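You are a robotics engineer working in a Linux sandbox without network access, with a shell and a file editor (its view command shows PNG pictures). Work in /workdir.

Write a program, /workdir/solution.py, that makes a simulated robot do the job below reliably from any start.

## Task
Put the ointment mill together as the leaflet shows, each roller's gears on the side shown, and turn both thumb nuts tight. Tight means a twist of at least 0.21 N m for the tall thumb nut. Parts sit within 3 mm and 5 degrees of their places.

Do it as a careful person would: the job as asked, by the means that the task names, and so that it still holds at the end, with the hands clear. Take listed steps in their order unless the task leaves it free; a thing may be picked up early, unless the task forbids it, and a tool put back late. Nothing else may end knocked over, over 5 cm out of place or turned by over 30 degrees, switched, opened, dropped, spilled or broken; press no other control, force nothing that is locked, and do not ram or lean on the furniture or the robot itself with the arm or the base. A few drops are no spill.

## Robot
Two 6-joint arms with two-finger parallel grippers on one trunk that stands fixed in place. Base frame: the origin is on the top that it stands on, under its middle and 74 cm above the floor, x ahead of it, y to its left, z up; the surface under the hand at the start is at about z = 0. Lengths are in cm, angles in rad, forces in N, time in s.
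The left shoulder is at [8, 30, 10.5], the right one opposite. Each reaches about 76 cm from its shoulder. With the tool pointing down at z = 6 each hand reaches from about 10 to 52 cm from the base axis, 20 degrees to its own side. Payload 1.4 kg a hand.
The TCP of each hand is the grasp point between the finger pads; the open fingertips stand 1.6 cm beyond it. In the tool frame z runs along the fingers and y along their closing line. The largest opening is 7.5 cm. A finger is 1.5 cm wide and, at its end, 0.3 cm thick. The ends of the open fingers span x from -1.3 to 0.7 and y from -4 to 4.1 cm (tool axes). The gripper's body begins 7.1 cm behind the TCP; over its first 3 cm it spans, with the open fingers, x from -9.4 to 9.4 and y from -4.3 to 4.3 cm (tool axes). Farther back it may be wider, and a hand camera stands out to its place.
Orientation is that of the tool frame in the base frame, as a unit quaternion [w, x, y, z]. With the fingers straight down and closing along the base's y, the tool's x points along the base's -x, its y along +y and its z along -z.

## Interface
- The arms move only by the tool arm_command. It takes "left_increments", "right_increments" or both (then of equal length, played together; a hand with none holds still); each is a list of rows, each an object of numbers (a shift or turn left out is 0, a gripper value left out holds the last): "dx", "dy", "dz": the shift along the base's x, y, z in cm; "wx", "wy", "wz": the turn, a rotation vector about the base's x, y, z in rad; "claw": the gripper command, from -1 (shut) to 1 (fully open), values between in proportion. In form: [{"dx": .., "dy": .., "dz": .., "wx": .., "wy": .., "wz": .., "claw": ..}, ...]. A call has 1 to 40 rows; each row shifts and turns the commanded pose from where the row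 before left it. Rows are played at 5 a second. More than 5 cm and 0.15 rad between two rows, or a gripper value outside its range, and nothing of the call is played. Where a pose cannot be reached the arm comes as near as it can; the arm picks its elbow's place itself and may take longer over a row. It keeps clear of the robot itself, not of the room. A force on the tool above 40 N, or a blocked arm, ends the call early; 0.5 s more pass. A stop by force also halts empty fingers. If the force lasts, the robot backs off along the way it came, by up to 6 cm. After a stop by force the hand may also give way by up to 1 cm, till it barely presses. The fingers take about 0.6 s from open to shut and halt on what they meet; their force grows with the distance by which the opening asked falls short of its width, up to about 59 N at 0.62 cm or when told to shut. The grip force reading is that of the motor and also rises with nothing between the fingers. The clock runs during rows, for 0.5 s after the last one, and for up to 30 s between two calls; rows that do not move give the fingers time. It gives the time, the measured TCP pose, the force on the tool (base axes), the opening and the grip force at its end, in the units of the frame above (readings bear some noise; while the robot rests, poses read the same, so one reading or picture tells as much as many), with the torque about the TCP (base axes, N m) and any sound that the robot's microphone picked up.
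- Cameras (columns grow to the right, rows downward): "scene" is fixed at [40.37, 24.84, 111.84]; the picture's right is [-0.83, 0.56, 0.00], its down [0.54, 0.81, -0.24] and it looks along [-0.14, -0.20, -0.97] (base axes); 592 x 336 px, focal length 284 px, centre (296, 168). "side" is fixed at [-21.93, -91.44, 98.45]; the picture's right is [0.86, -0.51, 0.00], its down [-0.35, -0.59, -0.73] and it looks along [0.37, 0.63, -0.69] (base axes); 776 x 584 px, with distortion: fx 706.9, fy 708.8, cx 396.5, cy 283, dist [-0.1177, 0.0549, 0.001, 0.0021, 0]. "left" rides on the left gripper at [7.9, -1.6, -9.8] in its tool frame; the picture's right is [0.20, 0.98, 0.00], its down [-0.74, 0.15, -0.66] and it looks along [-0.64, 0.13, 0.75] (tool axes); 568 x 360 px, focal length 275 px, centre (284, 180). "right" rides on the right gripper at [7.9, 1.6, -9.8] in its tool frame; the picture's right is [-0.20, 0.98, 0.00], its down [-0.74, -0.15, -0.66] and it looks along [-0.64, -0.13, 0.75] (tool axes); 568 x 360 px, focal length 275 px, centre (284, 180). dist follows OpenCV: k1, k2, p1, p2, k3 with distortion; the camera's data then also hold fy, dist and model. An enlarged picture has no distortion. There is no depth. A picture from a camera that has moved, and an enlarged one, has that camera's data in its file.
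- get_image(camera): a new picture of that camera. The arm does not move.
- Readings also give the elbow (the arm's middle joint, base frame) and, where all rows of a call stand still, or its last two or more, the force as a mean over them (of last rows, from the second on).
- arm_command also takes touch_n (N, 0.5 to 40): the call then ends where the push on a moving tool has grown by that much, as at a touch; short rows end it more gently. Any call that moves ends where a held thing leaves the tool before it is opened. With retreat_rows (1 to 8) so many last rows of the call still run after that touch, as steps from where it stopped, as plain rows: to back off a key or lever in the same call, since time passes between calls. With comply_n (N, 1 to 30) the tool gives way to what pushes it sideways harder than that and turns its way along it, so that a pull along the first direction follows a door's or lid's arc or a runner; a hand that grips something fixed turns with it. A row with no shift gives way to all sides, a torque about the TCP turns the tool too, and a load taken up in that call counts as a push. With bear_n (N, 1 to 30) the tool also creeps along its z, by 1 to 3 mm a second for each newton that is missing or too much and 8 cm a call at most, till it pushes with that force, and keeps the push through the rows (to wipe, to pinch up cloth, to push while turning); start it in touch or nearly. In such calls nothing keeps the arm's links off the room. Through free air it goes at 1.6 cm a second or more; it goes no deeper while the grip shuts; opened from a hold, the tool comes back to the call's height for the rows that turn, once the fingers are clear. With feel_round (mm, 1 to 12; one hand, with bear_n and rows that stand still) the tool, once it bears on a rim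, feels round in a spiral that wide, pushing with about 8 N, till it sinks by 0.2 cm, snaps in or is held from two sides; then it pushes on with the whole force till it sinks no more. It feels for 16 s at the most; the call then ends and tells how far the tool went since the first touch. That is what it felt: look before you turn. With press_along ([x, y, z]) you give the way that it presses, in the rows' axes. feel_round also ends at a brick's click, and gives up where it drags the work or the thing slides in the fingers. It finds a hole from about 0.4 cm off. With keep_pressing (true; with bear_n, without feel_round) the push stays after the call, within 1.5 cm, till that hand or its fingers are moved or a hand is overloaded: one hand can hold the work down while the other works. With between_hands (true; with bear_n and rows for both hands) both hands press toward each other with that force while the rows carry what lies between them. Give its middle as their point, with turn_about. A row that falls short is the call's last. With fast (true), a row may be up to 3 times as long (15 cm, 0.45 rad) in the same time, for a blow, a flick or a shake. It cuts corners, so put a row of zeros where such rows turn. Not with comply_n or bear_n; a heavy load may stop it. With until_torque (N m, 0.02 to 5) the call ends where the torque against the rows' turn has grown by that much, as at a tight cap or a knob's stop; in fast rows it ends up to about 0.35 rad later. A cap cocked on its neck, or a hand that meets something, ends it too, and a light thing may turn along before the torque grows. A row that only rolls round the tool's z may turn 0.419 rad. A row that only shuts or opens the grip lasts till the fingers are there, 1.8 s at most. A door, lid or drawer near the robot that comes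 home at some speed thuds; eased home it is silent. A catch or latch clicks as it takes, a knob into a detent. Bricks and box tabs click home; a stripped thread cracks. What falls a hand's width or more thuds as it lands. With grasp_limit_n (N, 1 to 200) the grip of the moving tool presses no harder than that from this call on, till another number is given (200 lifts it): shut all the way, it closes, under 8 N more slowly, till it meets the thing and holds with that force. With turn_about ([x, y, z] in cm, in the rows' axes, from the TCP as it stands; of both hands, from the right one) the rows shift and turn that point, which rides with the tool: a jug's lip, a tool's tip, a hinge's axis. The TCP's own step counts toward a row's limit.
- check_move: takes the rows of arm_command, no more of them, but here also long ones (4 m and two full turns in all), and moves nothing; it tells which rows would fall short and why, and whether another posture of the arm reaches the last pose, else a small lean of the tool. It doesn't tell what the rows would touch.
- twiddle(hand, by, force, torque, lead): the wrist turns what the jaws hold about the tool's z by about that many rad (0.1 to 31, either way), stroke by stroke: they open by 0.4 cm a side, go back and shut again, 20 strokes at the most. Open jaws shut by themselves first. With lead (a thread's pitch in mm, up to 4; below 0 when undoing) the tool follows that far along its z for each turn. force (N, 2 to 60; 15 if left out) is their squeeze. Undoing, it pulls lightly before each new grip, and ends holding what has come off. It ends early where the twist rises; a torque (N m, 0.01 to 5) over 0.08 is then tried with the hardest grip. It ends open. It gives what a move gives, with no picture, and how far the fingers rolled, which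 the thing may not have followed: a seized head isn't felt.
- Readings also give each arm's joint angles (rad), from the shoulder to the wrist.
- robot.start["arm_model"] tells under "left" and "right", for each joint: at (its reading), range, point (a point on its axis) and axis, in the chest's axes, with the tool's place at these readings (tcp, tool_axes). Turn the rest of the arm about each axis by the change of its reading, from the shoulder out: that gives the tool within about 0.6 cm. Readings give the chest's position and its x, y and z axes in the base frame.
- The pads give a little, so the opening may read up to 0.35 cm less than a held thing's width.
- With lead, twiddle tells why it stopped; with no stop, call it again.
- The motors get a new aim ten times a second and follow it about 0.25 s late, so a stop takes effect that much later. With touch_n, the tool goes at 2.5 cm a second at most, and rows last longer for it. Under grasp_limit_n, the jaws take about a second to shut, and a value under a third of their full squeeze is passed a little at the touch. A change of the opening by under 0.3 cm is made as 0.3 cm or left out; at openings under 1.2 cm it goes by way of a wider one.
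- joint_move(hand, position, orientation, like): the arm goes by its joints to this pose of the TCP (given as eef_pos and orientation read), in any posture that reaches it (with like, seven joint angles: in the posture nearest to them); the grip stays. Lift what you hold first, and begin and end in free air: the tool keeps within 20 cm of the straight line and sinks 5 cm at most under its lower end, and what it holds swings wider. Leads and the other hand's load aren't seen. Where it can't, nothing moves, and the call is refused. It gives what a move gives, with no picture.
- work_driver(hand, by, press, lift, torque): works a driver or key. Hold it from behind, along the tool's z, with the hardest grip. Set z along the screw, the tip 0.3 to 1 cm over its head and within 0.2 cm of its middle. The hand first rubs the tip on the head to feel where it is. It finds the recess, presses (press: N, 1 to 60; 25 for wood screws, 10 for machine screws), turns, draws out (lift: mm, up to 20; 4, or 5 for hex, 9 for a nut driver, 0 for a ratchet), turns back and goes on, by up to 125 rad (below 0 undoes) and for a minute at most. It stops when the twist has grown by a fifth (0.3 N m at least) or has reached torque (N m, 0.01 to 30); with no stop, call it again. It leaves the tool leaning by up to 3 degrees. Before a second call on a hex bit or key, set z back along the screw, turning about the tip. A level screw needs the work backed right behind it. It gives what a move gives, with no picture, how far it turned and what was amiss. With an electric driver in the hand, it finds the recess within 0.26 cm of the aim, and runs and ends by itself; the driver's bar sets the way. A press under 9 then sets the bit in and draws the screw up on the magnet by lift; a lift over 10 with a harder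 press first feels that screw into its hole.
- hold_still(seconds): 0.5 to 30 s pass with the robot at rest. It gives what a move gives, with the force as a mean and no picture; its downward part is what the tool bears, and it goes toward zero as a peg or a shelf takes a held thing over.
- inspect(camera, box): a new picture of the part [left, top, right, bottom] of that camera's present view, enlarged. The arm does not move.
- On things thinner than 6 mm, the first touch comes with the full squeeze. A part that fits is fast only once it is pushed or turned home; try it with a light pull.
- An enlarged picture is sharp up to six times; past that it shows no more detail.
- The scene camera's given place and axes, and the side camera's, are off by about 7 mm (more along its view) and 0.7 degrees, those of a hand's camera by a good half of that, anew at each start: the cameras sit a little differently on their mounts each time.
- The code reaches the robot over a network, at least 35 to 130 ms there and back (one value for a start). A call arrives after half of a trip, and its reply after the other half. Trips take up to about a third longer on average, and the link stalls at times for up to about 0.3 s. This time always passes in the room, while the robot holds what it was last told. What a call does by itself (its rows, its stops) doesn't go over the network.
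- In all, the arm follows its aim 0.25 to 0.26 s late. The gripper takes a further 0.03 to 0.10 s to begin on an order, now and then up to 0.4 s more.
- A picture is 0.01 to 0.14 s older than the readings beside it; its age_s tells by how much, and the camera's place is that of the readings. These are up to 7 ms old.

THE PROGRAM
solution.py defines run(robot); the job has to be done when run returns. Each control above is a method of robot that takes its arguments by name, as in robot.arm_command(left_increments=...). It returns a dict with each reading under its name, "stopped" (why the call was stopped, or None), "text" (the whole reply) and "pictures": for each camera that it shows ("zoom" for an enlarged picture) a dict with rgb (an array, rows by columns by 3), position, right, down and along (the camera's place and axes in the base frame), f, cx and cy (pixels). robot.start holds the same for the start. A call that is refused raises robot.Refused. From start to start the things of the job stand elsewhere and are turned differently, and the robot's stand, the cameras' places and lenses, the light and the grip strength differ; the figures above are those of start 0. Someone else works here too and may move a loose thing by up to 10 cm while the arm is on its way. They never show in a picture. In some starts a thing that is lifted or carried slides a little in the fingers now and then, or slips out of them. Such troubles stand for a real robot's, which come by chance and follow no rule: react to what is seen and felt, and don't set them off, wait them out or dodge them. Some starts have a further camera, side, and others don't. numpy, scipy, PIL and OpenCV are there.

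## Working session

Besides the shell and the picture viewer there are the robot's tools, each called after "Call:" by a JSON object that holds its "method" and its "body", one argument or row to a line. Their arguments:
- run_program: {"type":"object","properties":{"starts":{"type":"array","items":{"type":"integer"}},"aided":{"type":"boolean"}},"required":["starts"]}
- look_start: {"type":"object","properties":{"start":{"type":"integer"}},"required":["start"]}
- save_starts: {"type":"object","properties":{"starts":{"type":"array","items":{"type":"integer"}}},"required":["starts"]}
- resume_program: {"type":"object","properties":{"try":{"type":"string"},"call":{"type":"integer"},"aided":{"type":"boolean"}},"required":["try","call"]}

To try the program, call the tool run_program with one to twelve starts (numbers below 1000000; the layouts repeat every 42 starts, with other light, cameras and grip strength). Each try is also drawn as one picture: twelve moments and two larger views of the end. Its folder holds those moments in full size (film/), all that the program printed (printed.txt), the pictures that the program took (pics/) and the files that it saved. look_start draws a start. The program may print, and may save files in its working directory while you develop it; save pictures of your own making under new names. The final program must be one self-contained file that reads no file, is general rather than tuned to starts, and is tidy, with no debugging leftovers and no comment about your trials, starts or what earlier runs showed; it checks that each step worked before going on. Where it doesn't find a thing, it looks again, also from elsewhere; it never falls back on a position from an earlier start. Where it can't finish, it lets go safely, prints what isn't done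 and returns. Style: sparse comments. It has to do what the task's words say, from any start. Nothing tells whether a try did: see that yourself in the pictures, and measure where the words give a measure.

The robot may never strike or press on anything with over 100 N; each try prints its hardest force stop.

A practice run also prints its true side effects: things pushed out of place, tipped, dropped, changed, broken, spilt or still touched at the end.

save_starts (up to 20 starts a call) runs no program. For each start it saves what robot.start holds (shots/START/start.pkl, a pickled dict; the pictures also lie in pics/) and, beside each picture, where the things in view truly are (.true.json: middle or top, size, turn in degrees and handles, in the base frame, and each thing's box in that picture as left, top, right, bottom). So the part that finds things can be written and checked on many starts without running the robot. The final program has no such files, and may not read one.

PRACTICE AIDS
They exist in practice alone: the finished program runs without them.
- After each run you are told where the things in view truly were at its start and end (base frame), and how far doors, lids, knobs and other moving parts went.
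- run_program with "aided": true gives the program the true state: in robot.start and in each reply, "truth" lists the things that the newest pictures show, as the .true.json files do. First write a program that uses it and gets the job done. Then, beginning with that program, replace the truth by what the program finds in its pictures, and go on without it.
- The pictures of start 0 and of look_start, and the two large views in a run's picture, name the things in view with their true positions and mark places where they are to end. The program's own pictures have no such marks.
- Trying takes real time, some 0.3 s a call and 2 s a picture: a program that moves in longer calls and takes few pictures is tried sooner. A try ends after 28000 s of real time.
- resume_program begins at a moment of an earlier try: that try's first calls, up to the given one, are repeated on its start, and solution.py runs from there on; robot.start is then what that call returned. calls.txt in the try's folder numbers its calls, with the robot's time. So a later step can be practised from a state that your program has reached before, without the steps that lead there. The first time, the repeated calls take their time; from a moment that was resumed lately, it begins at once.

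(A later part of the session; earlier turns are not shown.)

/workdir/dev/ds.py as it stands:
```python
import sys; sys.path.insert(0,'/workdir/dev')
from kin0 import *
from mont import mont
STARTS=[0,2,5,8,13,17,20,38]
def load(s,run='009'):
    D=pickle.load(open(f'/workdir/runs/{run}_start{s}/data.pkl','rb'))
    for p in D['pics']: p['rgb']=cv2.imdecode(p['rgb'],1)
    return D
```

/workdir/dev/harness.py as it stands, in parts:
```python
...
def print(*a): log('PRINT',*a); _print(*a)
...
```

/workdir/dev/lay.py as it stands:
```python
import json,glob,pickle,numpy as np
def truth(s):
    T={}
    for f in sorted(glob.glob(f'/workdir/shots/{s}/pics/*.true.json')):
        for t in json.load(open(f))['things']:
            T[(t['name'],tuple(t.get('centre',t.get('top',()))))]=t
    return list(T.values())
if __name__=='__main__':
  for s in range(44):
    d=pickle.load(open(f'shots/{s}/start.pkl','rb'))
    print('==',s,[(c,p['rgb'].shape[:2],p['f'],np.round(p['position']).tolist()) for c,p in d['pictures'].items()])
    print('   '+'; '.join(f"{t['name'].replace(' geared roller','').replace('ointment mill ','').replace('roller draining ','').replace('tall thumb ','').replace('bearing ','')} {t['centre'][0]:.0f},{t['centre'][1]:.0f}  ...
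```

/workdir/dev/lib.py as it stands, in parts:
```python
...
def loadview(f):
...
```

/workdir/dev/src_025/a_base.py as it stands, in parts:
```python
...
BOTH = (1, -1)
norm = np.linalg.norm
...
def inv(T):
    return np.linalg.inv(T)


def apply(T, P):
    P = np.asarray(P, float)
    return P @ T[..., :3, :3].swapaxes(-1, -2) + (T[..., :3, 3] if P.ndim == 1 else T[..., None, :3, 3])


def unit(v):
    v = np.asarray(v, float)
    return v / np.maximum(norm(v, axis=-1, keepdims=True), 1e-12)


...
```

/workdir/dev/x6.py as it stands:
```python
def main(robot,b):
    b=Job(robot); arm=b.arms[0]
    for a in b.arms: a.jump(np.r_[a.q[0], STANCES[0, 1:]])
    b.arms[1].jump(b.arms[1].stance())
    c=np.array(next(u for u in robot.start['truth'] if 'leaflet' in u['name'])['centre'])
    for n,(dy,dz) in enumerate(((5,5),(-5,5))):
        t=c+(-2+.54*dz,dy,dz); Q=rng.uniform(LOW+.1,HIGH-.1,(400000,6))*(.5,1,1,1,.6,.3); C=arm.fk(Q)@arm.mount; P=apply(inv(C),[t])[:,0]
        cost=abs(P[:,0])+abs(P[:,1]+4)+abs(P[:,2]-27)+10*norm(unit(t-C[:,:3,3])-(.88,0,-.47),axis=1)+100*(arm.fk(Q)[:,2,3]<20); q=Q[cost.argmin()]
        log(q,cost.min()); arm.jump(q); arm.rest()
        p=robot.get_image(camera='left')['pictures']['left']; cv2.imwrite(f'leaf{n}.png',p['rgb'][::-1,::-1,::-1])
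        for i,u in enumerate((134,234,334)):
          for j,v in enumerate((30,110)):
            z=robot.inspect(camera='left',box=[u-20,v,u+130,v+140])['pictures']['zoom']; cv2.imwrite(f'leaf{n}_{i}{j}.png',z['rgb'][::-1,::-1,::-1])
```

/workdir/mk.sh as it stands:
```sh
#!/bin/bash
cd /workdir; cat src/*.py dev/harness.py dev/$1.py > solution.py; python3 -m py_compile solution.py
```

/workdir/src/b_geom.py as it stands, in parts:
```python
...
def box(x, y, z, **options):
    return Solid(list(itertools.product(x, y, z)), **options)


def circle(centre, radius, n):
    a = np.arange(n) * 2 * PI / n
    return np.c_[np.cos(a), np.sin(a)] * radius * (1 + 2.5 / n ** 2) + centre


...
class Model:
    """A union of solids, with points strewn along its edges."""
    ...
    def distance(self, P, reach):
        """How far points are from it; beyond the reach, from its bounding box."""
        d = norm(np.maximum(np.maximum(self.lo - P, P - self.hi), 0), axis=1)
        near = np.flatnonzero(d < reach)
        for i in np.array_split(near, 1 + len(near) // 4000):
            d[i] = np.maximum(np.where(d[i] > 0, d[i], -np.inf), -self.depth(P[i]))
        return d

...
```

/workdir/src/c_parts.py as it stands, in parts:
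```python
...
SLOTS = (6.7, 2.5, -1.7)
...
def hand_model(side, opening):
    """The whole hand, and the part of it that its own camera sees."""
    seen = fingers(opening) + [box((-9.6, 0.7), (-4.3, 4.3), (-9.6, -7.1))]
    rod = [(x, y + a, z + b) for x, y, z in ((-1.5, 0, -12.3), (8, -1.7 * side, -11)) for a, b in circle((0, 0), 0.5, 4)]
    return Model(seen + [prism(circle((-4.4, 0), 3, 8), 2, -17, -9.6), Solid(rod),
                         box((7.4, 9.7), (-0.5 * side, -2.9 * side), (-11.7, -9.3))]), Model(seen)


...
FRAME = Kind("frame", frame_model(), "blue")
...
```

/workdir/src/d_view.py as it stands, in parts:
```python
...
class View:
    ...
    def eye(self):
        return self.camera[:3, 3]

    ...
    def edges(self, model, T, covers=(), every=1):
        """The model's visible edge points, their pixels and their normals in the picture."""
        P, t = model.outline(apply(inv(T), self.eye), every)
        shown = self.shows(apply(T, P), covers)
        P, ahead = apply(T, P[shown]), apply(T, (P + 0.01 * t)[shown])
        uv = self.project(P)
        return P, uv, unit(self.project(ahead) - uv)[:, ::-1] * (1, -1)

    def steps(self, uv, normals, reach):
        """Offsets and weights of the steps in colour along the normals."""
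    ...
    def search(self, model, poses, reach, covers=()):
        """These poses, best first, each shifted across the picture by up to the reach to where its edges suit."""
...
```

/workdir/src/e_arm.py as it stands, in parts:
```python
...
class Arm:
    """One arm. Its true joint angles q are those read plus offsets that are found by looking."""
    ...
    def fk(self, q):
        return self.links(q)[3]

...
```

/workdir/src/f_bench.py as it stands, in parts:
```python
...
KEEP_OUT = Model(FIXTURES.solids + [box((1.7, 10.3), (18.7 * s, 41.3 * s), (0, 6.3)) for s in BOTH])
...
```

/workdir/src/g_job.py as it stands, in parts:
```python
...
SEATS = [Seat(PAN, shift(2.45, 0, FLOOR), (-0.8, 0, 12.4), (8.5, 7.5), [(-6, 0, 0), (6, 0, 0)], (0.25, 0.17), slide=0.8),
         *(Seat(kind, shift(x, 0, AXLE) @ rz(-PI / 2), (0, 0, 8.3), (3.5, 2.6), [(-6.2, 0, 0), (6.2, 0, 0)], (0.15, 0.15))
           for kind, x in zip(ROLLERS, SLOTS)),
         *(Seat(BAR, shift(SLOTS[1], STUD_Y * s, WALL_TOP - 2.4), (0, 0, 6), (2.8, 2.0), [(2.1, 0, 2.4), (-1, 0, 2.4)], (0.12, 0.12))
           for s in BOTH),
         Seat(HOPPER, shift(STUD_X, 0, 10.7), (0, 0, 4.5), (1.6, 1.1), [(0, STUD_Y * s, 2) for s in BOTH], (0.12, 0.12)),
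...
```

View /workdir/dev/m.png

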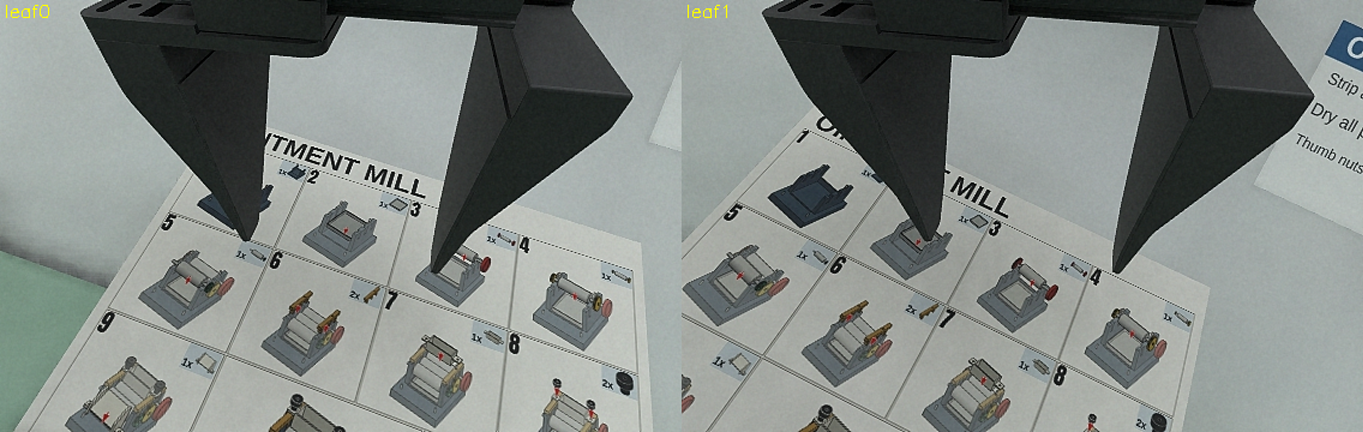

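```bash
cd /workdir && python3 - <<'E'
s=open('dev/x6.py').read(); i=s.index("        for i,u in")
s=s[:i]+'''        for i,(u,v) in enumerate([[(93,102),(93,85),(93,120)],[(290,113),(290,98),(290,128)]][n]):
            z=robot.inspect(camera='left',box=[u-47,v-30,u+47,v+30])['pictures']['zoom']; cv2.imwrite(f'leaf{n}_{i}.png',z['rgb'][::-1,::-1,::-1]); _pk.dump((p,z),open(f'leaf{n}_{i}.pkl','wb'))
'''
open('dev/x6.py','w').write(s)
E
./mk.sh x6
```

```text
(no output)
```

Call:
{"method": "run_program", "body": {
  "starts": [202],
  "aided": true
}}

```text
start 202: the program ran to its end; ended at 14 s after 15 calls; force stops 0; side effects: none; picture: runs/032_start202/film.png
truly, at the start (base frame, cm): drip pan middle [14.7, -2.5, 0.9], turned 170.0 degrees; outlet chute middle [40.4, -8.0, 3.3], turned 4.0 degrees; feed hopper middle [27.6, -24.3, 1.9], turned 126.0 degrees; bearing bar middle [37.3, -21.2, 1.8], turned 175.0 degrees; bearing bar middle [47.9, -25.7, 1.8], turned -91.0 degrees; red geared roller middle [37.0, 37.4, 3.9], turned 17.0 degrees; yellow geared roller middle [33.9, 44.3, 3.9], turned 17.0 degrees; green geared roller middle [38.4, 29.9, 3.9], turned 17.0 degrees; tall thumb nut middle [13.8, 52.9, 1.5], turned 108.0 degrees; tall thumb nut middle [22.7, 57.3, 1.5], turned -32.0 degrees; roller draining rack middle [35.4, 39.4, 2.3], turned 17.0 degrees; ointment mill frame middle [30.4, 15.0, 7.2], turned -90.0 degrees; leaflet middle [64.0, 14.3, 13.3], turned -92.0 degrees; batch label box middle [69.9, -43.0, 2.5], turned -102.0 degrees
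truly, at the end (base frame, cm): drip pan middle [14.7, -2.5, 0.9], turned 170.0 degrees; outlet chute middle [40.4, -8.0, 3.3], turned 4.0 degrees; feed hopper middle [27.6, -24.3, 1.9], turned 126.0 degrees; bearing bar middle [37.3, -21.2, 1.8], turned 175.0 degrees; bearing bar middle [47.9, -25.7, 1.8], turned -91.0 degrees; red geared roller middle [37.0, 37.4, 3.9], turned 17.0 degrees; yellow geared roller middle [33.9, 44.3, 3.9], turned 17.0 degrees; green geared roller middle [38.4, 29.9, 3.9], turned 17.0 degrees; tall thumb nut middle [13.8, 52.9, 1.5], turned 108.0 degrees; tall thumb nut middle [22.7, 57.3, 1.5], turned -32.0 degrees; leaflet middle [64.0, 14.3, 13.3], turned -92.0 degrees; ointment mill frame middle [30.4, 15.0, 7.2], turned -90.0 degrees; roller draining rack middle [35.4, 39.4, 2.3], turned 17.0 degrees
```

```bash
cd /workdir && python3 - <<'E'
import cv2,pickle,numpy as np
ims=[]
for n in (0,1):
    c=np.zeros((600,600,3),np.uint8); z0=pickle.load(open(f'runs/032_start202/leaf{n}_0.pkl','rb'))[1]
    for i in (1,2,0):
        z=pickle.load(open(f'runs/032_start202/leaf{n}_{i}.pkl','rb'))[1]
        cv2.warpAffine(z['rgb'],np.float32([[1,0,16+z0['cx']-z['cx']],[0,1,120+z0['cy']-z['cy']]]),(600,600),c,borderMode=cv2.BORDER_TRANSPARENT)
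    ims.append(np.ascontiguousarray(c[::-1,::-1,::-1])); cv2.imwrite(f'dev/panel{n}.png',ims[-1])
cv2.imwrite('dev/m.png',cv2.resize(np.hstack(ims),None,fx=1.25,fy=1.25))
E
```

```text
(no output)
```

View /workdir/dev/m.png

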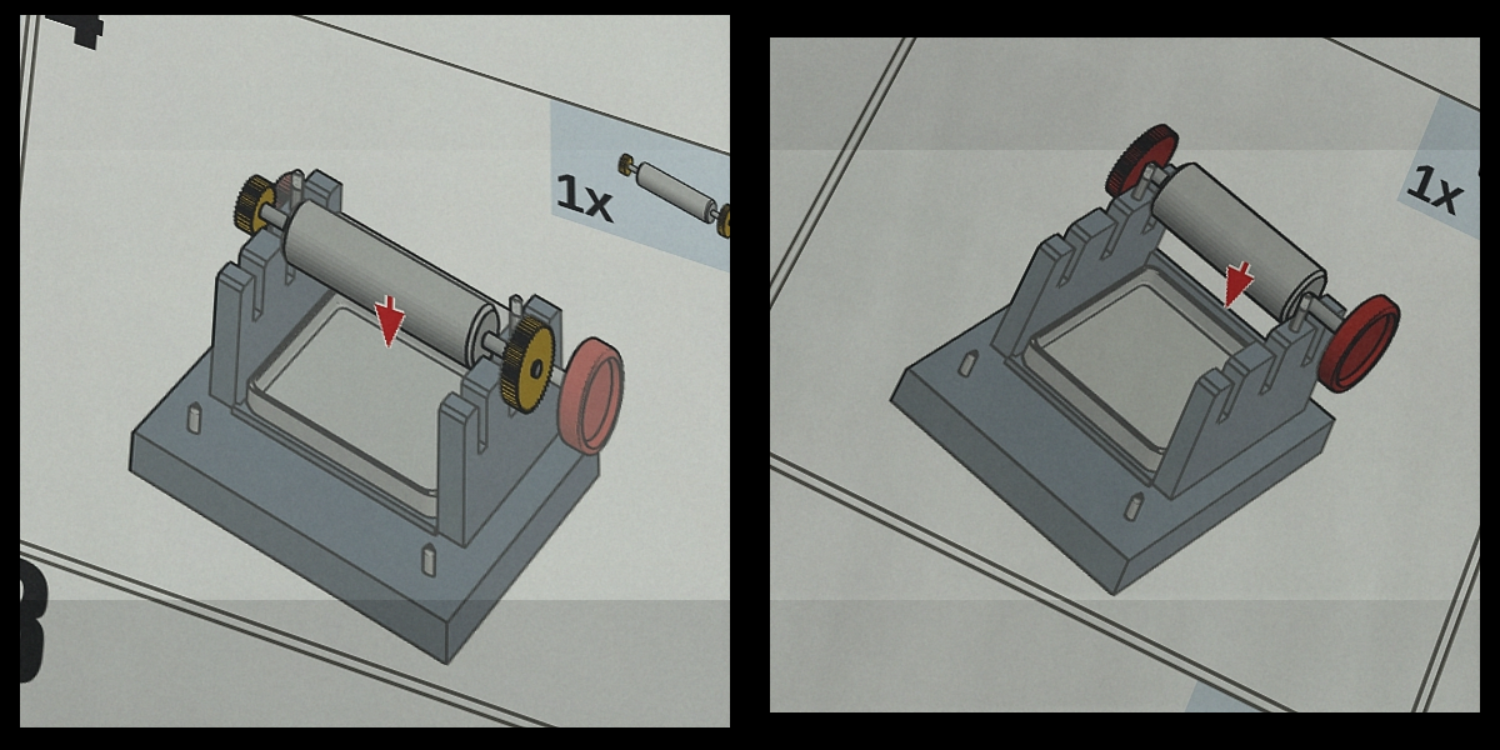

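```bash
cd /workdir && cat > dev/t30.py <<'E'
exec(open('/workdir/dev/lib.py').read())
pts={1:[((-10.1,8.48,3),(907,370)),((-10.1,-8.48,3),(1129,559)),((10.1,-8.48,3),(1335,419)),((-4.1,6.95,3),(993,346)),((-4.1,-6.95,3),(1171,499)),((-4.1,-5.55,3),(1153,484)),((-4.1,6.95,11.2),(1042,245)),((-4.1,-6.95,11.2),(1218,396)),((4.6,6.25,14.33),(1151,164)),((4.6,-6.25,14.33),(1308,294)),((-7.35,6.41,4.52),(973,351)),((-7.35,-6.41,4.52),(1139,494))],
0:[((-10.1,8.48,3),(133,433)),((-10.1,-8.48,3),(447,622)),((-4.1,6.95,3),(209,395)),((-4.1,-6.95,3),(463,547)),((-4.1,-5.55,3),(438,532)),((-4.1,6.95,11.2),(217,277)),((-4.1,-6.95,11.2),(464,420)),((4.6,6.25,14.33),(298,170)),((4.6,-6.25,14.33),(516,296)),((-7.35,6.41,4.52),(195,405)),((-7.35,-6.41,4.52),(429,545)),((9.1,5.55,11.2),(342,188))]}
out=[]
for n in (0,1):
    X=np.array([p for p,_ in pts[n]],float); U=(np.array([u for _,u in pts[n]],float)-(750*n,0))/1.25
    H=np.c_[X,np.ones(len(X))]; A=np.vstack([np.c_[H,0*H,-U[:,:1]*X],np.c_[0*H,H,-U[:,1:]*X]]); M=np.r_[np.linalg.lstsq(A,U.T.ravel(),rcond=None)[0],1].reshape(3,4)
    pr=lambda P:(lambda h:h[:,:2]/h[:,2:])(np.c_[P,np.ones(len(P))]@M.T); print((pr(X)-U).T)
    pickle.dump(M,open(f'/workdir/dev/M{n}.pk','wb'))
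    k=3; im=cv2.resize(cv2.imread(f'/workdir/dev/panel{n}.png'),None,fx=k,fy=k,interpolation=cv2.INTER_CUBIC)
    def line(a,b,c):
        for q in pr(np.linspace(a,b,12)): cv2.circle(im,tuple(int(v) for v in q*k*16),20,c,-1,cv2.LINE_AA,4)
    for x,z in((-4.29,3),(-4.04,3.13),(8.6,4.15),(9.1,4.15)): line((x,-5.5,z),(x,5.5,z),(0,255,0))
    for x,z in((2.5-6.1,4.8),(2.5+6.1,4.8),(2.5-6,3)): line((x,-4.5,z),(x,4.5,z),(0,0,255))
    line((-3,5.3,4.8),(8,5.3,4.8),(0,0,255))
    c=(pr(np.array([[1,0,4]]))[0]*k).astype(int); out.append(im[c[1]-330:c[1]+330,c[0]-370:c[0]+370])
cv2.imwrite('/workdir/dev/m.png',np.hstack(out))
E
python3 dev/t30.py
```

```text
[[-0.2  -0.49  0.75  0.54 -0.35 -0.02  0.78  0.17 -0.48 -0.5   0.01 -0.2 ]
 [-1.3  -0.99  0.64  0.02 -0.43 -1.05  0.43  1.22 -0.61  1.29  1.52 -0.72]]
[[ 0.69  0.28 -0.52 -1.25  0.59  0.29 -1.33 -1.25  1.46  0.25  0.33  0.46]
 [-1.63 -0.05  0.17 -0.89  0.07 -0.5   0.69 -1.06  0.16 -0.33  1.93  1.45]]
```

View /workdir/dev/m.png

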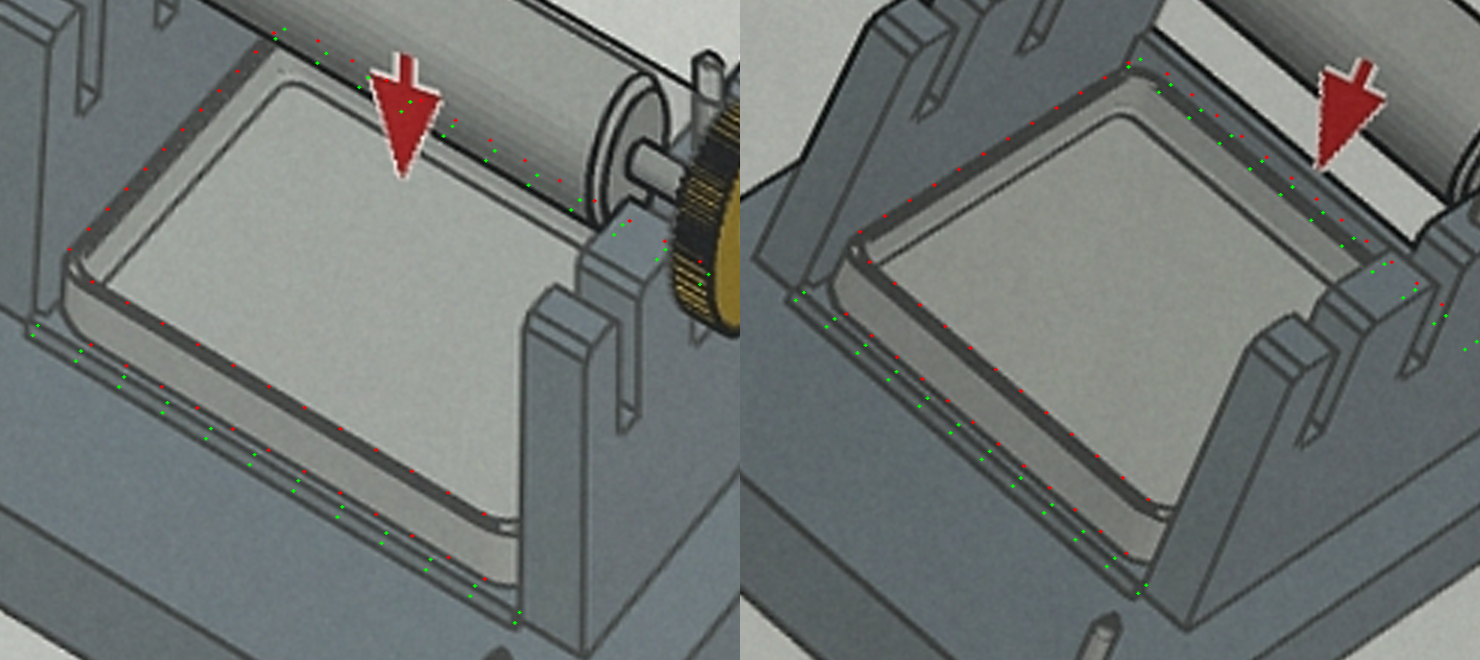

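```bash
cd /workdir && cat > dev/t31.py <<'E'
exec(open('/workdir/dev/lib.py').read())
from scipy.ndimage import map_coordinates
segs=[((-10.1,-8,3),(-10.1,8,3)),((-9.5,8.48,3),(-3,8.48,3)),((-9.5,-8.48,3),(5,-8.48,3)),((-3.8,-6.95,3),(4,-6.95,3))]+[((-4.1,y,3.5),(-4.1,y,10.8)) for y in (6.95,5.55,-5.55,-6.95)]+[((-4.1,5.7*s,11.2),(-4.1,6.8*s,11.2)) for s in BOTH]+[((-4.1,5.9*s,3),(-4.1,6.8*s,3)) for s in BOTH]+[((x+d,y,9),(x+d,y,10.8)) for x in SLOTS[2:] for d in(-.55,.55) for y in (5.55,-6.95)]
for n in (0,1):
    M=pickle.load(open(f'/workdir/dev/M{n}.pk','rb')); g=cv2.imread(f'/workdir/dev/panel{n}.png').mean(2)
    def pr(P,M): h=np.c_[P,np.ones(len(P))]@M.T; return h[:,:2]/h[:,2:]
    S=segs+([((9.1,5.55,5),(9.1,5.55,6)),((9.1,-6.95,3.3),(9.1,-6.95,4.3))]+[((2.5+d,y,9),(2.5+d,y,10.8)) for d in(-.55,.55) for y in (5.55,-6.95)])*n
    obs=[]
    for a,b in S:
        a,b=np.array(a),np.array(b); k=max(1,int(norm(a-b)/2))
        for i in range(k):
            P=np.linspace(a+(b-a)*i/k,a+(b-a)*(i+1)/k,20); u=pr(P,M); nn=unit(u[-1]-u[0])[::-1]*(1,-1); s=np.arange(-2.2,2.21,.1)
            prof=np.array([map_coordinates(g,(u+t*nn-.5).T[::-1],order=3).mean() for t in s]); obs.append((P.mean(0),u.mean(0)+s[prof.argmin()]*nn,nn))
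    P,U,N=map(np.array,zip(*obs)); C=FRAME.model.corners[::30]
    f=lambda x:np.r_[((pr(P,np.r_[x,1].reshape(3,4))-U)*N).sum(1),.05*(pr(C,np.r_[x,1].reshape(3,4))-pr(C,M)).ravel()]
    r=least_squares(f,M.ravel()[:11],x_scale='jac',loss='soft_l1',f_scale=.3); M=np.r_[r.x,1].reshape(3,4); print('rms',r.fun[:len(P)].std())
    def scan(name,a,b,d,s):
        prof=np.array([map_coordinates(g,(pr(np.linspace(a,b,40)+t*np.array(d),M)-.5).T[::-1],order=3).mean() for t in s]); print(name,' '.join(f'{t:.2f}:{p:.0f}' for t,p in zip(s,prof)))
    scan('front rim',(0,-3,4.8),(0,3,4.8),(1,0,0),np.arange(-4.3,-3.3,.1))
    if n: scan('rear rim',(0,-1.5,4.8),(0,3,4.8),(1,0,0),np.arange(7.7,8.8,.1))
    scan('left rim',(-2,0,4.8),(5,0,4.8),(0,1,0),np.arange(4.7,5.7,.1))
    scan('front foot',(0,-3,3),(0,3,3),(1,0,0),np.arange(-4.6,-3.3,.1))
E
python3 dev/t31.py
```

```text
rms 0.21844974701279493
front rim -4.30:135 -4.20:143 -4.10:119 -4.00:71 -3.90:68 -3.80:74 -3.70:69 -3.60:66 -3.50:124 -3.40:169
left rim 4.70:144 4.80:146 4.90:83 5.00:76 5.10:73 5.20:71 5.30:94 5.40:114 5.50:112 5.60:111
front foot -4.60:88 -4.50:64 -4.40:80 -4.30:107 -4.20:113 -4.10:100 -4.00:72 -3.90:68 -3.80:106 -3.70:115 -3.60:72 -3.50:64 -3.40:112
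rms 0.1979309453135897
front rim -4.30:116 -4.20:122 -4.10:106 -4.00:66 -3.90:58 -3.80:63 -3.70:62 -3.60:55 -3.50:84 -3.40:138
rear rim 7.70:118 7.80:123 7.90:98 8.00:62 8.10:60 8.20:64 8.30:62 8.40:61 8.50:77 8.60:96 8.70:95 8.80:94
left rim 4.70:124 4.80:127 4.90:78 5.00:58 5.10:63 5.20:60 5.30:73 5.40:97 5.50:95 5.60:96
front foot -4.60:78 -4.50:57 -4.40:64 -4.30:87 -4.20:98 -4.10:87 -4.00:64 -3.90:57 -3.80:81 -3.70:96 -3.60:67 -3.50:54 -3.40:82
```

```bash
cd /workdir && for d in runs/029_* runs/027_*; do grep -B16 "CHECK drip" $d/log.txt | python3 -c "
import sys,re
L=sys.stdin.read()
l=re.findall(r'load (\[.*?\]) TRUE (\[.*?\]) yaw (\S+) tilt (\S+)',L)[-1]; c=re.findall(r'drip pan q(\d+) n(\d+) p\d+ (\[.*?\])',L); t=re.search(r'CHECK.*TRUE (\[.*?\]).*myaw (\S+)',L)
print('${d:14}',*l,'n',c[-2][1],'| check',*c[-1],t[1],t[2])"; done; W=120 ./lg 29 203 'CHECKPOINT 0' 'grips|fit v' | ./fl | sed '/CHECKPOINT 1/q' | tail -26
```

```text
176 [1.9 0.16 3.15] [2. 0.2 4. ] -90 1 n 29 | check 86 41 [-0.06 0.01 -0.04] [2.5 0.2 3.9] 1
180 [1.33 0.07 3.2 ] [1.3 -0.1 4.2] -88 2 n 26 | check 74 37 [-0.14 0.09 0.01] [2.3 0. 3.9] 2
199 [1.61 -0.07 3.46] [1.7 0. 4.4] 90 0 n 20 | check 83 59 [-0.49 0.05 0.2 ] [2.5 -0.2 3.9] -0
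200 [1.78 -0.13 3.51] [1.9 -0.2 4.4] -90 1 n 37 | check 86 53 [-0.11 -0.06 0.06] [2.4 -0.2 3.9] 1
201 [1.74 0.51 3.51] [1.8 0.2 4.5] -90 0 n 13 | check 73 146 [-0.24 0.2 0.14] [2.5 0.2 3.9] 1
202 [1.97 -0.09 3.1 ] [2. 0. 4.1] 90 1 n 16 | check 75 45 [-0.09 -0.02 0.09] [2.4 0. 3.9] -1
203 [1.69 -0.32 3.39] [1.8 -0.2 4.3] 90 1 n 34 | check 79 33 [0.1 -0.06 0.1 ] [2.5 -0.2 3.9] 0
204 [1.58 0.07 3.51] [1.6 0.2 4.3] -89 1 n 24 | check 74 140 [-0. -0.01 0.03] [2.4 0.2 3.9] 0
205 [1.89 -0.41 3.53] [2. -0.2 4.4] 90 1 n 29 | check 74 29 [0.08 -0.03 0.08] [2.5 -0.1 3.9] 1
207 [1.71 0.43 3.48] [1.8 0.2 4.4] -90 0 n 18 | check 75 143 [0.11 0.08 -0.21] [2.5 0.2 3.9] 1
208 [1.76 0.43 3.49] [1.8 0.2 4.4] 90 0 n 23 | check 78 138 [0.05 0.09 -0.21] [2.5 0.2 3.9] -1
209 [1.69 0.09 3.23] [1.7 0. 4.3] -89 1 n 23 | check 77 41 [-0.26 0.13 -0.07] [2.3 0. 3.9] 0
145 [1.76 0.46 3.4 ] [1.8 0.2 4.4] -90 1 n 24 | check 74 46 [-0.08 -0.14 0.04] [2.5 0.2 3.9] -1
146 [1.66 0.2 3.47] [1.7 0.1 4.4] -90 0 n 36 | check 76 36 [0.01 0.01 0.04] [2.4 0.1 3.9] -1
147 [1.68 -0.01 3.48] [1.7 0. 4.3] -91 1 n 21 | check 77 72 [0.07 -0.18 -0.03] [2.4 -0.1 3.9] 1
148 [1.91 -0.56 3.3 ] [1.9 -0.2 4.3] 90 2 n 31 | check 62 35 [-0.35 -0.07 0.11] [2.5 -0.2 3.9] 2
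149 [1.59 0.22 3.49] [1.7 0.2 4.4] -89 0 n 18 | check 80 64 [-0.12 -0.03 0.19] [2.4 0.2 3.9] 1
150 [1.59 0.07 3.18] [1.6 0.2 4.3] -90 1 n 20 | check 81 50 [-0.11 0.05 0.13] [2.4 0.1 3.9] 2
151 [1.56 -0.28 3.41] [1.7 -0.2 4.3] -90 1 n 40 | check 90 58 [-0.09 -0.06 0.07] [2.5 -0.2 3.9] -1
152 [1.67 0.21 3.55] [1.7 0.2 4.4] 90 0 n 19 | check 78 79 [-0.07 0.21 -0.05] [2.5 0.2 3.9] -1
153 [1.41 0.59 3.15] [1.5 -0.2 4.5] -89 0 n 32 | check 75 56 [-0.08 -0.06 0.08] [2.5 -0.2 3.9] 2
154 [1.62 0.25 3.4 ] [1.7 0.2 4.3] -90 1 n 21 | check 82 47 [-0.16 0.21 -0.09] [2.4 0.1 3.9] 2
155 [2.11 0.27 4.65] [1.9 0. 5.3] -88 3 n 21 | check 74 71 [-0.24 -0.12 0.22] [2.3 0.1 3.9] -0
156 [1.83 0.34 3.43] [1.9 0. 4.3] -90 1 n 21 | check 79 88 [0.04 0.08 -0.04] [2.4 0. 3.9] -1
259 follow l 4 [26.1 14.9 14.2] w 0.25
260 load [1.31 0.36 12.54] TRUE [1.3 0.4 13.5] yaw 90 tilt 2 
260 trim {} [-0.29 0.33 0.24] -> [-0.29 0.33 0.24] 0
262 trim {'coast': True} [-0.34 0.35 1.04] -> [-0.01 0.04 1.23] 1
263 load [1.64 0.08 12.75] TRUE [1.6 0.1 13.6] yaw 89 tilt 3 
265 trim {} [0.05 0.05 0.46] -> [-0.02 0.02 -0.16] 1
265 trim {'coast': True} [-0.07 0.03 0.63] -> [-0.07 0.03 0.63] 0
266 load [1.51 -0.03 12.12] TRUE [1.5 0. 13. ] yaw 90 tilt 1 
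266 trim {} [-0.08 -0.06 -0.16] -> [-0.08 -0.06 -0.16] 0
266 trim {'coast': True} [-0.14 -0.04 0.62] -> [-0.14 -0.04 0.62] 0
269 dip 1.5 [0.13 -0.09 -1.39]
270 load [1.55 -0.1 10.46] TRUE [1.6 -0.1 11.4] yaw 90 tilt 2 
272 dip 0.6 [0.05 -0.04 -0.51]
273 load [1.54 -0.13 9.84] TRUE [1.6 -0.1 10.7] yaw 90 tilt 3 
278 follow l 15 [26.2 14.6 5.6] w 0.25
279 load [1.45 -0.14 3.41] TRUE [1.5 -0.1 4.3] yaw 89 tilt 1 
288 jiggle [0.02 0.7 ] [0.18 0. 0.03] [3 0 0 -4 6 0]
289 load [1.68 -0.05 3.42] TRUE [1.8 0. 4.3] yaw 90 tilt 1 
298 jiggle [0.02 1.1 ] [-0.01 -0.22 -0.06] [-6 0 0 5 12 -3]
299 load [1.69 -0.32 3.39] TRUE [1.8 -0.2 4.3] yaw 90 tilt 1 
301 claw (np.float64(1.73),) 1.75 [-0.02 -0.01 0.01]
304 follow l 7 [28.1 14.4 5.1] w 1.76
305 follow l 2 [27.6 14.5 5.1] w 1.75
308 follow l 7 [27.7 15.8 10. ] w 1.75
309 CHECK drip pan True looks 1 TRUE [2.5 -0.2 3.9] yaw 90 tilt 0 
311 CHECKPOINT 1 cpu 49
```

```bash
cd /workdir && cat > dev/a13.py <<'E'
exec(open('/workdir/dev/lib.py').read())
import types
st=pickle.load(open('/workdir/shots/0/start.pkl','rb')); arms={n:Arm(types.SimpleNamespace(start=st),n,s) for n,s in (('left',1),('right',-1))}
R=collections.defaultdict(list)
for f in sorted(glob.glob('/workdir/runs/02[4-9]*/wr.pkl')):
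    for e in pickle.load(open(f,'rb')):
        if e['who']!='jiggle' or not e['load']: continue
        a=arms[e['arm']]; seat=next(s for s in SEATS if s.kind.name==e['load']); p=apply(e['hold'],seat.keys.mean(0))
        P=apply(a.fk(e['before']+1e-4*np.eye(7,6)),p); J=(P[:6]-P[6])/1e-4; d=e['after']-e['before']; dz=d@J[:,2]
        press=(e['aims'][-1]-e['before']-e['step']-e['sag'])[1]
        R[e['load'].split()[-1],abs(dz)<.15].append(np.r_[d-e['step'],J[:,2]*press/abs(J[1,2]),e['step']])
for k,X in sorted(R.items()):
    X=np.array(X); s=f'{k} {len(X)}'
    if len(X)<8: continue
    for i in (0,3,4,5):
        A=np.c_[X[:,6+i],X[:,12+i],np.ones(len(X))*1e-3]; c=np.linalg.lstsq(A,X[:,i],rcond=1e-6)[0]; s+=f' | j{i} {c} {np.sqrt((X[:,i]**2).mean())*1e3:.0f}>{(X[:,i]-A@c).std()*1e3:.0f}'
    print(' '.join(s.split()),'| elbow',(X[:,2].mean()*1e3).round(1))
E
python3 dev/a13.py; sed -i "s/np.arange(7.7,8.8,.1)/np.arange(7.7,9.8,.1)/" dev/t31.py; python3 dev/t31.py | grep rear
```

```text
('bar', np.False_) 39 | j0 [ 0. -0.09 0.09] 3>3 | j3 [-0.06 -0.85 2.79] 8>6 | j4 [-0.74 -0.33 -2.02] 8>6 | j5 [-0.14 -0.27 -0.19] 5>3 | elbow -1.5
('bar', np.True_) 46 | j0 [ 0. -0.37 -1.36] 5>4 | j3 [-0.19 -0.93 3.15] 19>5 | j4 [ 0.69 -0.44 0.7 ] 12>9 | j5 [-4.65 -0.29 1.07] 6>4 | elbow -4.6
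('chute', np.True_) 15 | j0 [ 0. -0.43 -6.03] 20>5 | j3 [ 2.27 -0.49 13.85] 18>8 | j4 [-0.41 -0.16 2.08] 8>6 | j5 [ 2.12 -0.38 5.16] 17>9 | elbow -17.7
('hopper', np.False_) 23 | j0 [ 0. -0.06 -0.21] 2>2 | j3 [ 0.29 -0.34 1.94] 5>4 | j4 [ 0.47 -0.01 -0.7 ] 6>6 | j5 [-7.41 -0.17 -1.53] 3>2 | elbow -2.3
('hopper', np.True_) 58 | j0 [ 0. -0.21 -0.42] 2>2 | j3 [ 0.96 -0.56 7.38] 8>6 | j4 [ 1.02 -0.18 0.79] 7>5 | j5 [-5.41 -0.27 -0.46] 3>3 | elbow -9.6
('nut', np.False_) 51 | j0 [ 0. -0.44 -0.13] 5>3 | j3 [-0.17 -0.5 -1.27] 8>7 | j4 [ 0.77 -0.37 0.11] 8>7 | j5 [-9.42 -0.42 -0.16] 6>5 | elbow -3.8
('nut', np.True_) 173 | j0 [ 0. -0.52 0.2 ] 5>3 | j3 [ 0.81 -0.65 4.27] 16>13 | j4 [ 1.03 -0.53 -0.09] 9>5 | j5 [-15.45 -0.52 -2.36] 9>6 | elbow -8.7
('pan', np.False_) 43 | j0 [ 0. -0.06 -0.04] 3>3 | j3 [ 0.64 -0.56 3.64] 15>11 | j4 [ 1.7 -0.02 3.69] 9>8 | j5 [-1.2 -0.17 0.46] 6>5 | elbow -2.8
('pan', np.True_) 87 | j0 [ 0. -0.08 0.18] 2>2 | j3 [ 0.81 -0.63 3.73] 10>5 | j4 [-0.91 -0.4 0.02] 10>8 | j5 [-1.4 -0.06 0.34] 5>4 | elbow -5.2
('roller', np.False_) 96 | j0 [ 0. -0.13 -0.65] 4>3 | j3 [ 0.01 -0.84 2.08] 13>7 | j4 [ 0.06 -0.05 1.45] 9>8 | j5 [ 0.41 -0.4 0.25] 9>6 | elbow -0.8
('roller', np.True_) 32 | j0 [ 0. -0.14 -4.12] 6>3 | j3 [-0.08 -0.53 0.87] 14>9 | j4 [ 1.69 -0.32 -1.52] 22>7 | j5 [-1.92 -0.31 -8.62] 13>9 | elbow -2.0
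rear rim 7.70:118 7.80:123 7.90:98 8.00:62 8.10:60 8.20:64 8.30:62 8.40:61 8.50:77 8.60:96 8.70:95 8.80:94 8.90:96 9.00:80 9.10:59 9.20:61 9.30:90 9.40:115 9.50:87 9.60:36 9.70:29 9.80:106
```

```bash
cd /workdir && cat > dev/t32.py <<'E'
exec(open('/workdir/dev/lib.py').read())
S=FRAME.model.solids; V=[loadview(f) for f in sorted(glob.glob('/workdir/runs/029*/v01[0-4].pkl'))]; V=[v for v in V if v.d['fits'][0]['name']=='frame']
def score(i,solid):
    M=Model(S[:i]+[solid]+S[i+1:]); own=Model([solid]); s=[];
    for v in V:
        a=v.d['fits'][0]; P,uv,n=v.edges(M,a['T'],a['covers']); Q=apply(inv(a['T']),P); k=((Q>own.lo-.02)&(Q<own.hi+.02)).all(1)&(abs(Q[:,1])<5.3)
        if k.sum(): o,w=v.steps(uv[k],n[k],3); s+=list((np.exp(-.5*o**2)*np.minimum(w/.6,1)).max(1))
    return f'{np.mean(s):.2f}'
print(len(V),[(h,score(2,box((8.6,9.1),(-5.55,5.55),(3,h)))) for h in (4.15,4.8,5.0,5.1,5.2,5.3)])
print([(x,score(2,box((x,9.1),(-5.55,5.55),(3,5.2)))) for x in (8.4,8.5,8.6,8.7)])
print([(x,h,score(1,box(x,(-5.55,5.55),(3,h)))) for x,h in (((-4.29,-4.04),3.13),((-4.5,-4.1),3.4),((-4.5,-4.1),3.3),((-4.4,-4.0),3.4),((-4.4,-4.0),3.3),((-4.4,-4.1),3.3))])
E
python3 dev/t32.py
```

```text
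51 [(4.15, '0.56'), (4.8, '0.60'), (5.0, '0.77'), (5.1, '0.83'), (5.2, '0.81'), (5.3, '0.74')]
[(8.4, '0.57'), (8.5, '0.75'), (8.6, '0.81'), (8.7, '0.69')]
[((-4.29, -4.04), 3.13, '0.71'), ((-4.5, -4.1), 3.4, '0.72'), ((-4.5, -4.1), 3.3, '0.72'), ((-4.4, -4.0), 3.4, '0.56'), ((-4.4, -4.0), 3.3, '0.62'), ((-4.4, -4.1), 3.3, '0.72')]
```

```bash
cd /workdir && W=140 ./lg 29 176 '^313' 'grips|fit v|FRAME|identify|load|trim' | ./fl | sed '/CHECKPOINT 1/q' | head -24; python3 - <<'E'
exec(open('/workdir/dev/lib.py').read())
import types
st=pickle.load(open('/workdir/shots/0/start.pkl','rb')); a=Arm(types.SimpleNamespace(start=st),'right',-1)
for e in pickle.load(open('/workdir/runs/029_start176/wr.pkl','rb')):
    if 227<e['t']<230 or 273<e['t']<275.5:
        for q in (e['after'],*e['aims'][:3]):
            T=a.fk(q); H=hand_model(-1,4.0)[0].skin; P=apply(T,H); print(q,T[:3,3],[(i,round(Model([s]).distance(P,20).min(),1),H[Model([s]).distance(P,20).argmin()].round(1).tolist()) for i,s in enumerate(KEEP_OUT.solids) if Model([s]).distance(P,20).min()<6])
        break
E
```

```text
326 follow r 26 [-3.8 -74.5 23. ] w 5.4
339 follow r 25 [13.8 -44.6 25.1] w 5.4
340 MOVE drip pan left grip [-0. 5.1 2.2] [0. -0. -1.] from [14.6 -7.4 -0. ] tilt 0 to [27.2 -10.7 0. ] 1.0 put_down
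356 follow r 17 [-4.1 -53.7 25.2] w 5.4
364 follow l 26 [13.2 -2.4 7.1] w 7.51
365 claw (np.float64(3.93),) 3.91 [-0.03 -0.01 -0. ]
369 follow l 3 [13.4 -3.2 5.5] w 3.91
373 follow l 4 [13.3 -3. 2.8] w 3.91
376 claw (0,) 0.23 [0.02 -0.02 0.01]
378 follow l 6 [13.3 -2.9 7.2] w 0.23
384 follow l 12 [25.4 -5.7 6.7] w 0.23
388 follow l 8 [25.2 -5.7 2.7] w 0.23
389 claw (np.float64(1.73),) 1.75 [0.24 -0.41 0.01]
392 follow l 7 [25.4 -5.9 7.6] w 1.75
393 MOVE drip pan left grip [-5.9 -0.8 2.1] [-0. -0.5 -0.87] from [27.2 -10.4 0.3] tilt 0 to [33. 10.5 3. ] 1.0 fit_in
401 follow l 16 [21.2 -12.1 6.8] w 1.75
402 claw (np.float64(3.93),) 3.94 [0.04 0.02 0. ]
407 follow l 3 [21.9 -12.7 5.6] w 3.94
411 follow l 4 [22. -13.4 2.9] w 3.94
415 claw (0,) 0.23 [-0.02 -0.01 0.01]
418 follow l 6 [22. -13.4 6.8] w 0.23
424 follow l 17 [26.3 9.7 17.4] w 0.23
429 follow l 4 [26.1 9.8 14.3] w 0.23
439 dip 1.66 [0.09 -0.09 -1.51]
[ 1.33 -0.45  2.45  0.86  0.15  0.45] [  9.8  -12.27   5.12] [(0, np.float64(3.8), [-6.3, 4.0, -4.2]), (1, np.float64(2.8), [-9.4, 4.5, -5.6]), (5, np.float64(1.1), [9.7, 2.9, -11.7]), (7, np.float64(4.5), [0.6, 3.4, -2.7])]
[ 1.33 -0.45  2.46  0.84  0.14  0.44] [  9.86 -12.24   4.84] [(0, np.float64(3.5), [-6.3, 4.0, -4.2]), (1, np.float64(2.7), [-9.4, 4.5, -5.6]), (5, np.float64(1.0), [9.7, 2.9, -11.7]), (7, np.float64(4.4), [0.6, 3.8, -3.7])]
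[ 1.34 -0.43  2.49  0.8   0.13  0.43] [  9.86 -12.17   3.98] [(0, np.float64(2.8), [-6.9, 4.1, -4.5]), (1, np.float64(2.6), [-9.4, 4.5, -5.6]), (5, np.float64(1.0), [9.7, 2.9, -11.7]), (7, np.float64(3.6), [9.7, 2.9, -9.3])]
[ 1.34 -0.42  2.51  0.77  0.13  0.43] [  9.85 -12.07   3.3 ] [(0, np.float64(2.3), [-7.6, 4.2, -4.8]), (1, np.float64(2.5), [-9.4, 4.5, -5.6]), (5, np.float64(1.1), [9.7, 2.9, -11.7]), (7, np.float64(2.9), [9.7, 2.9, -9.3])]
```

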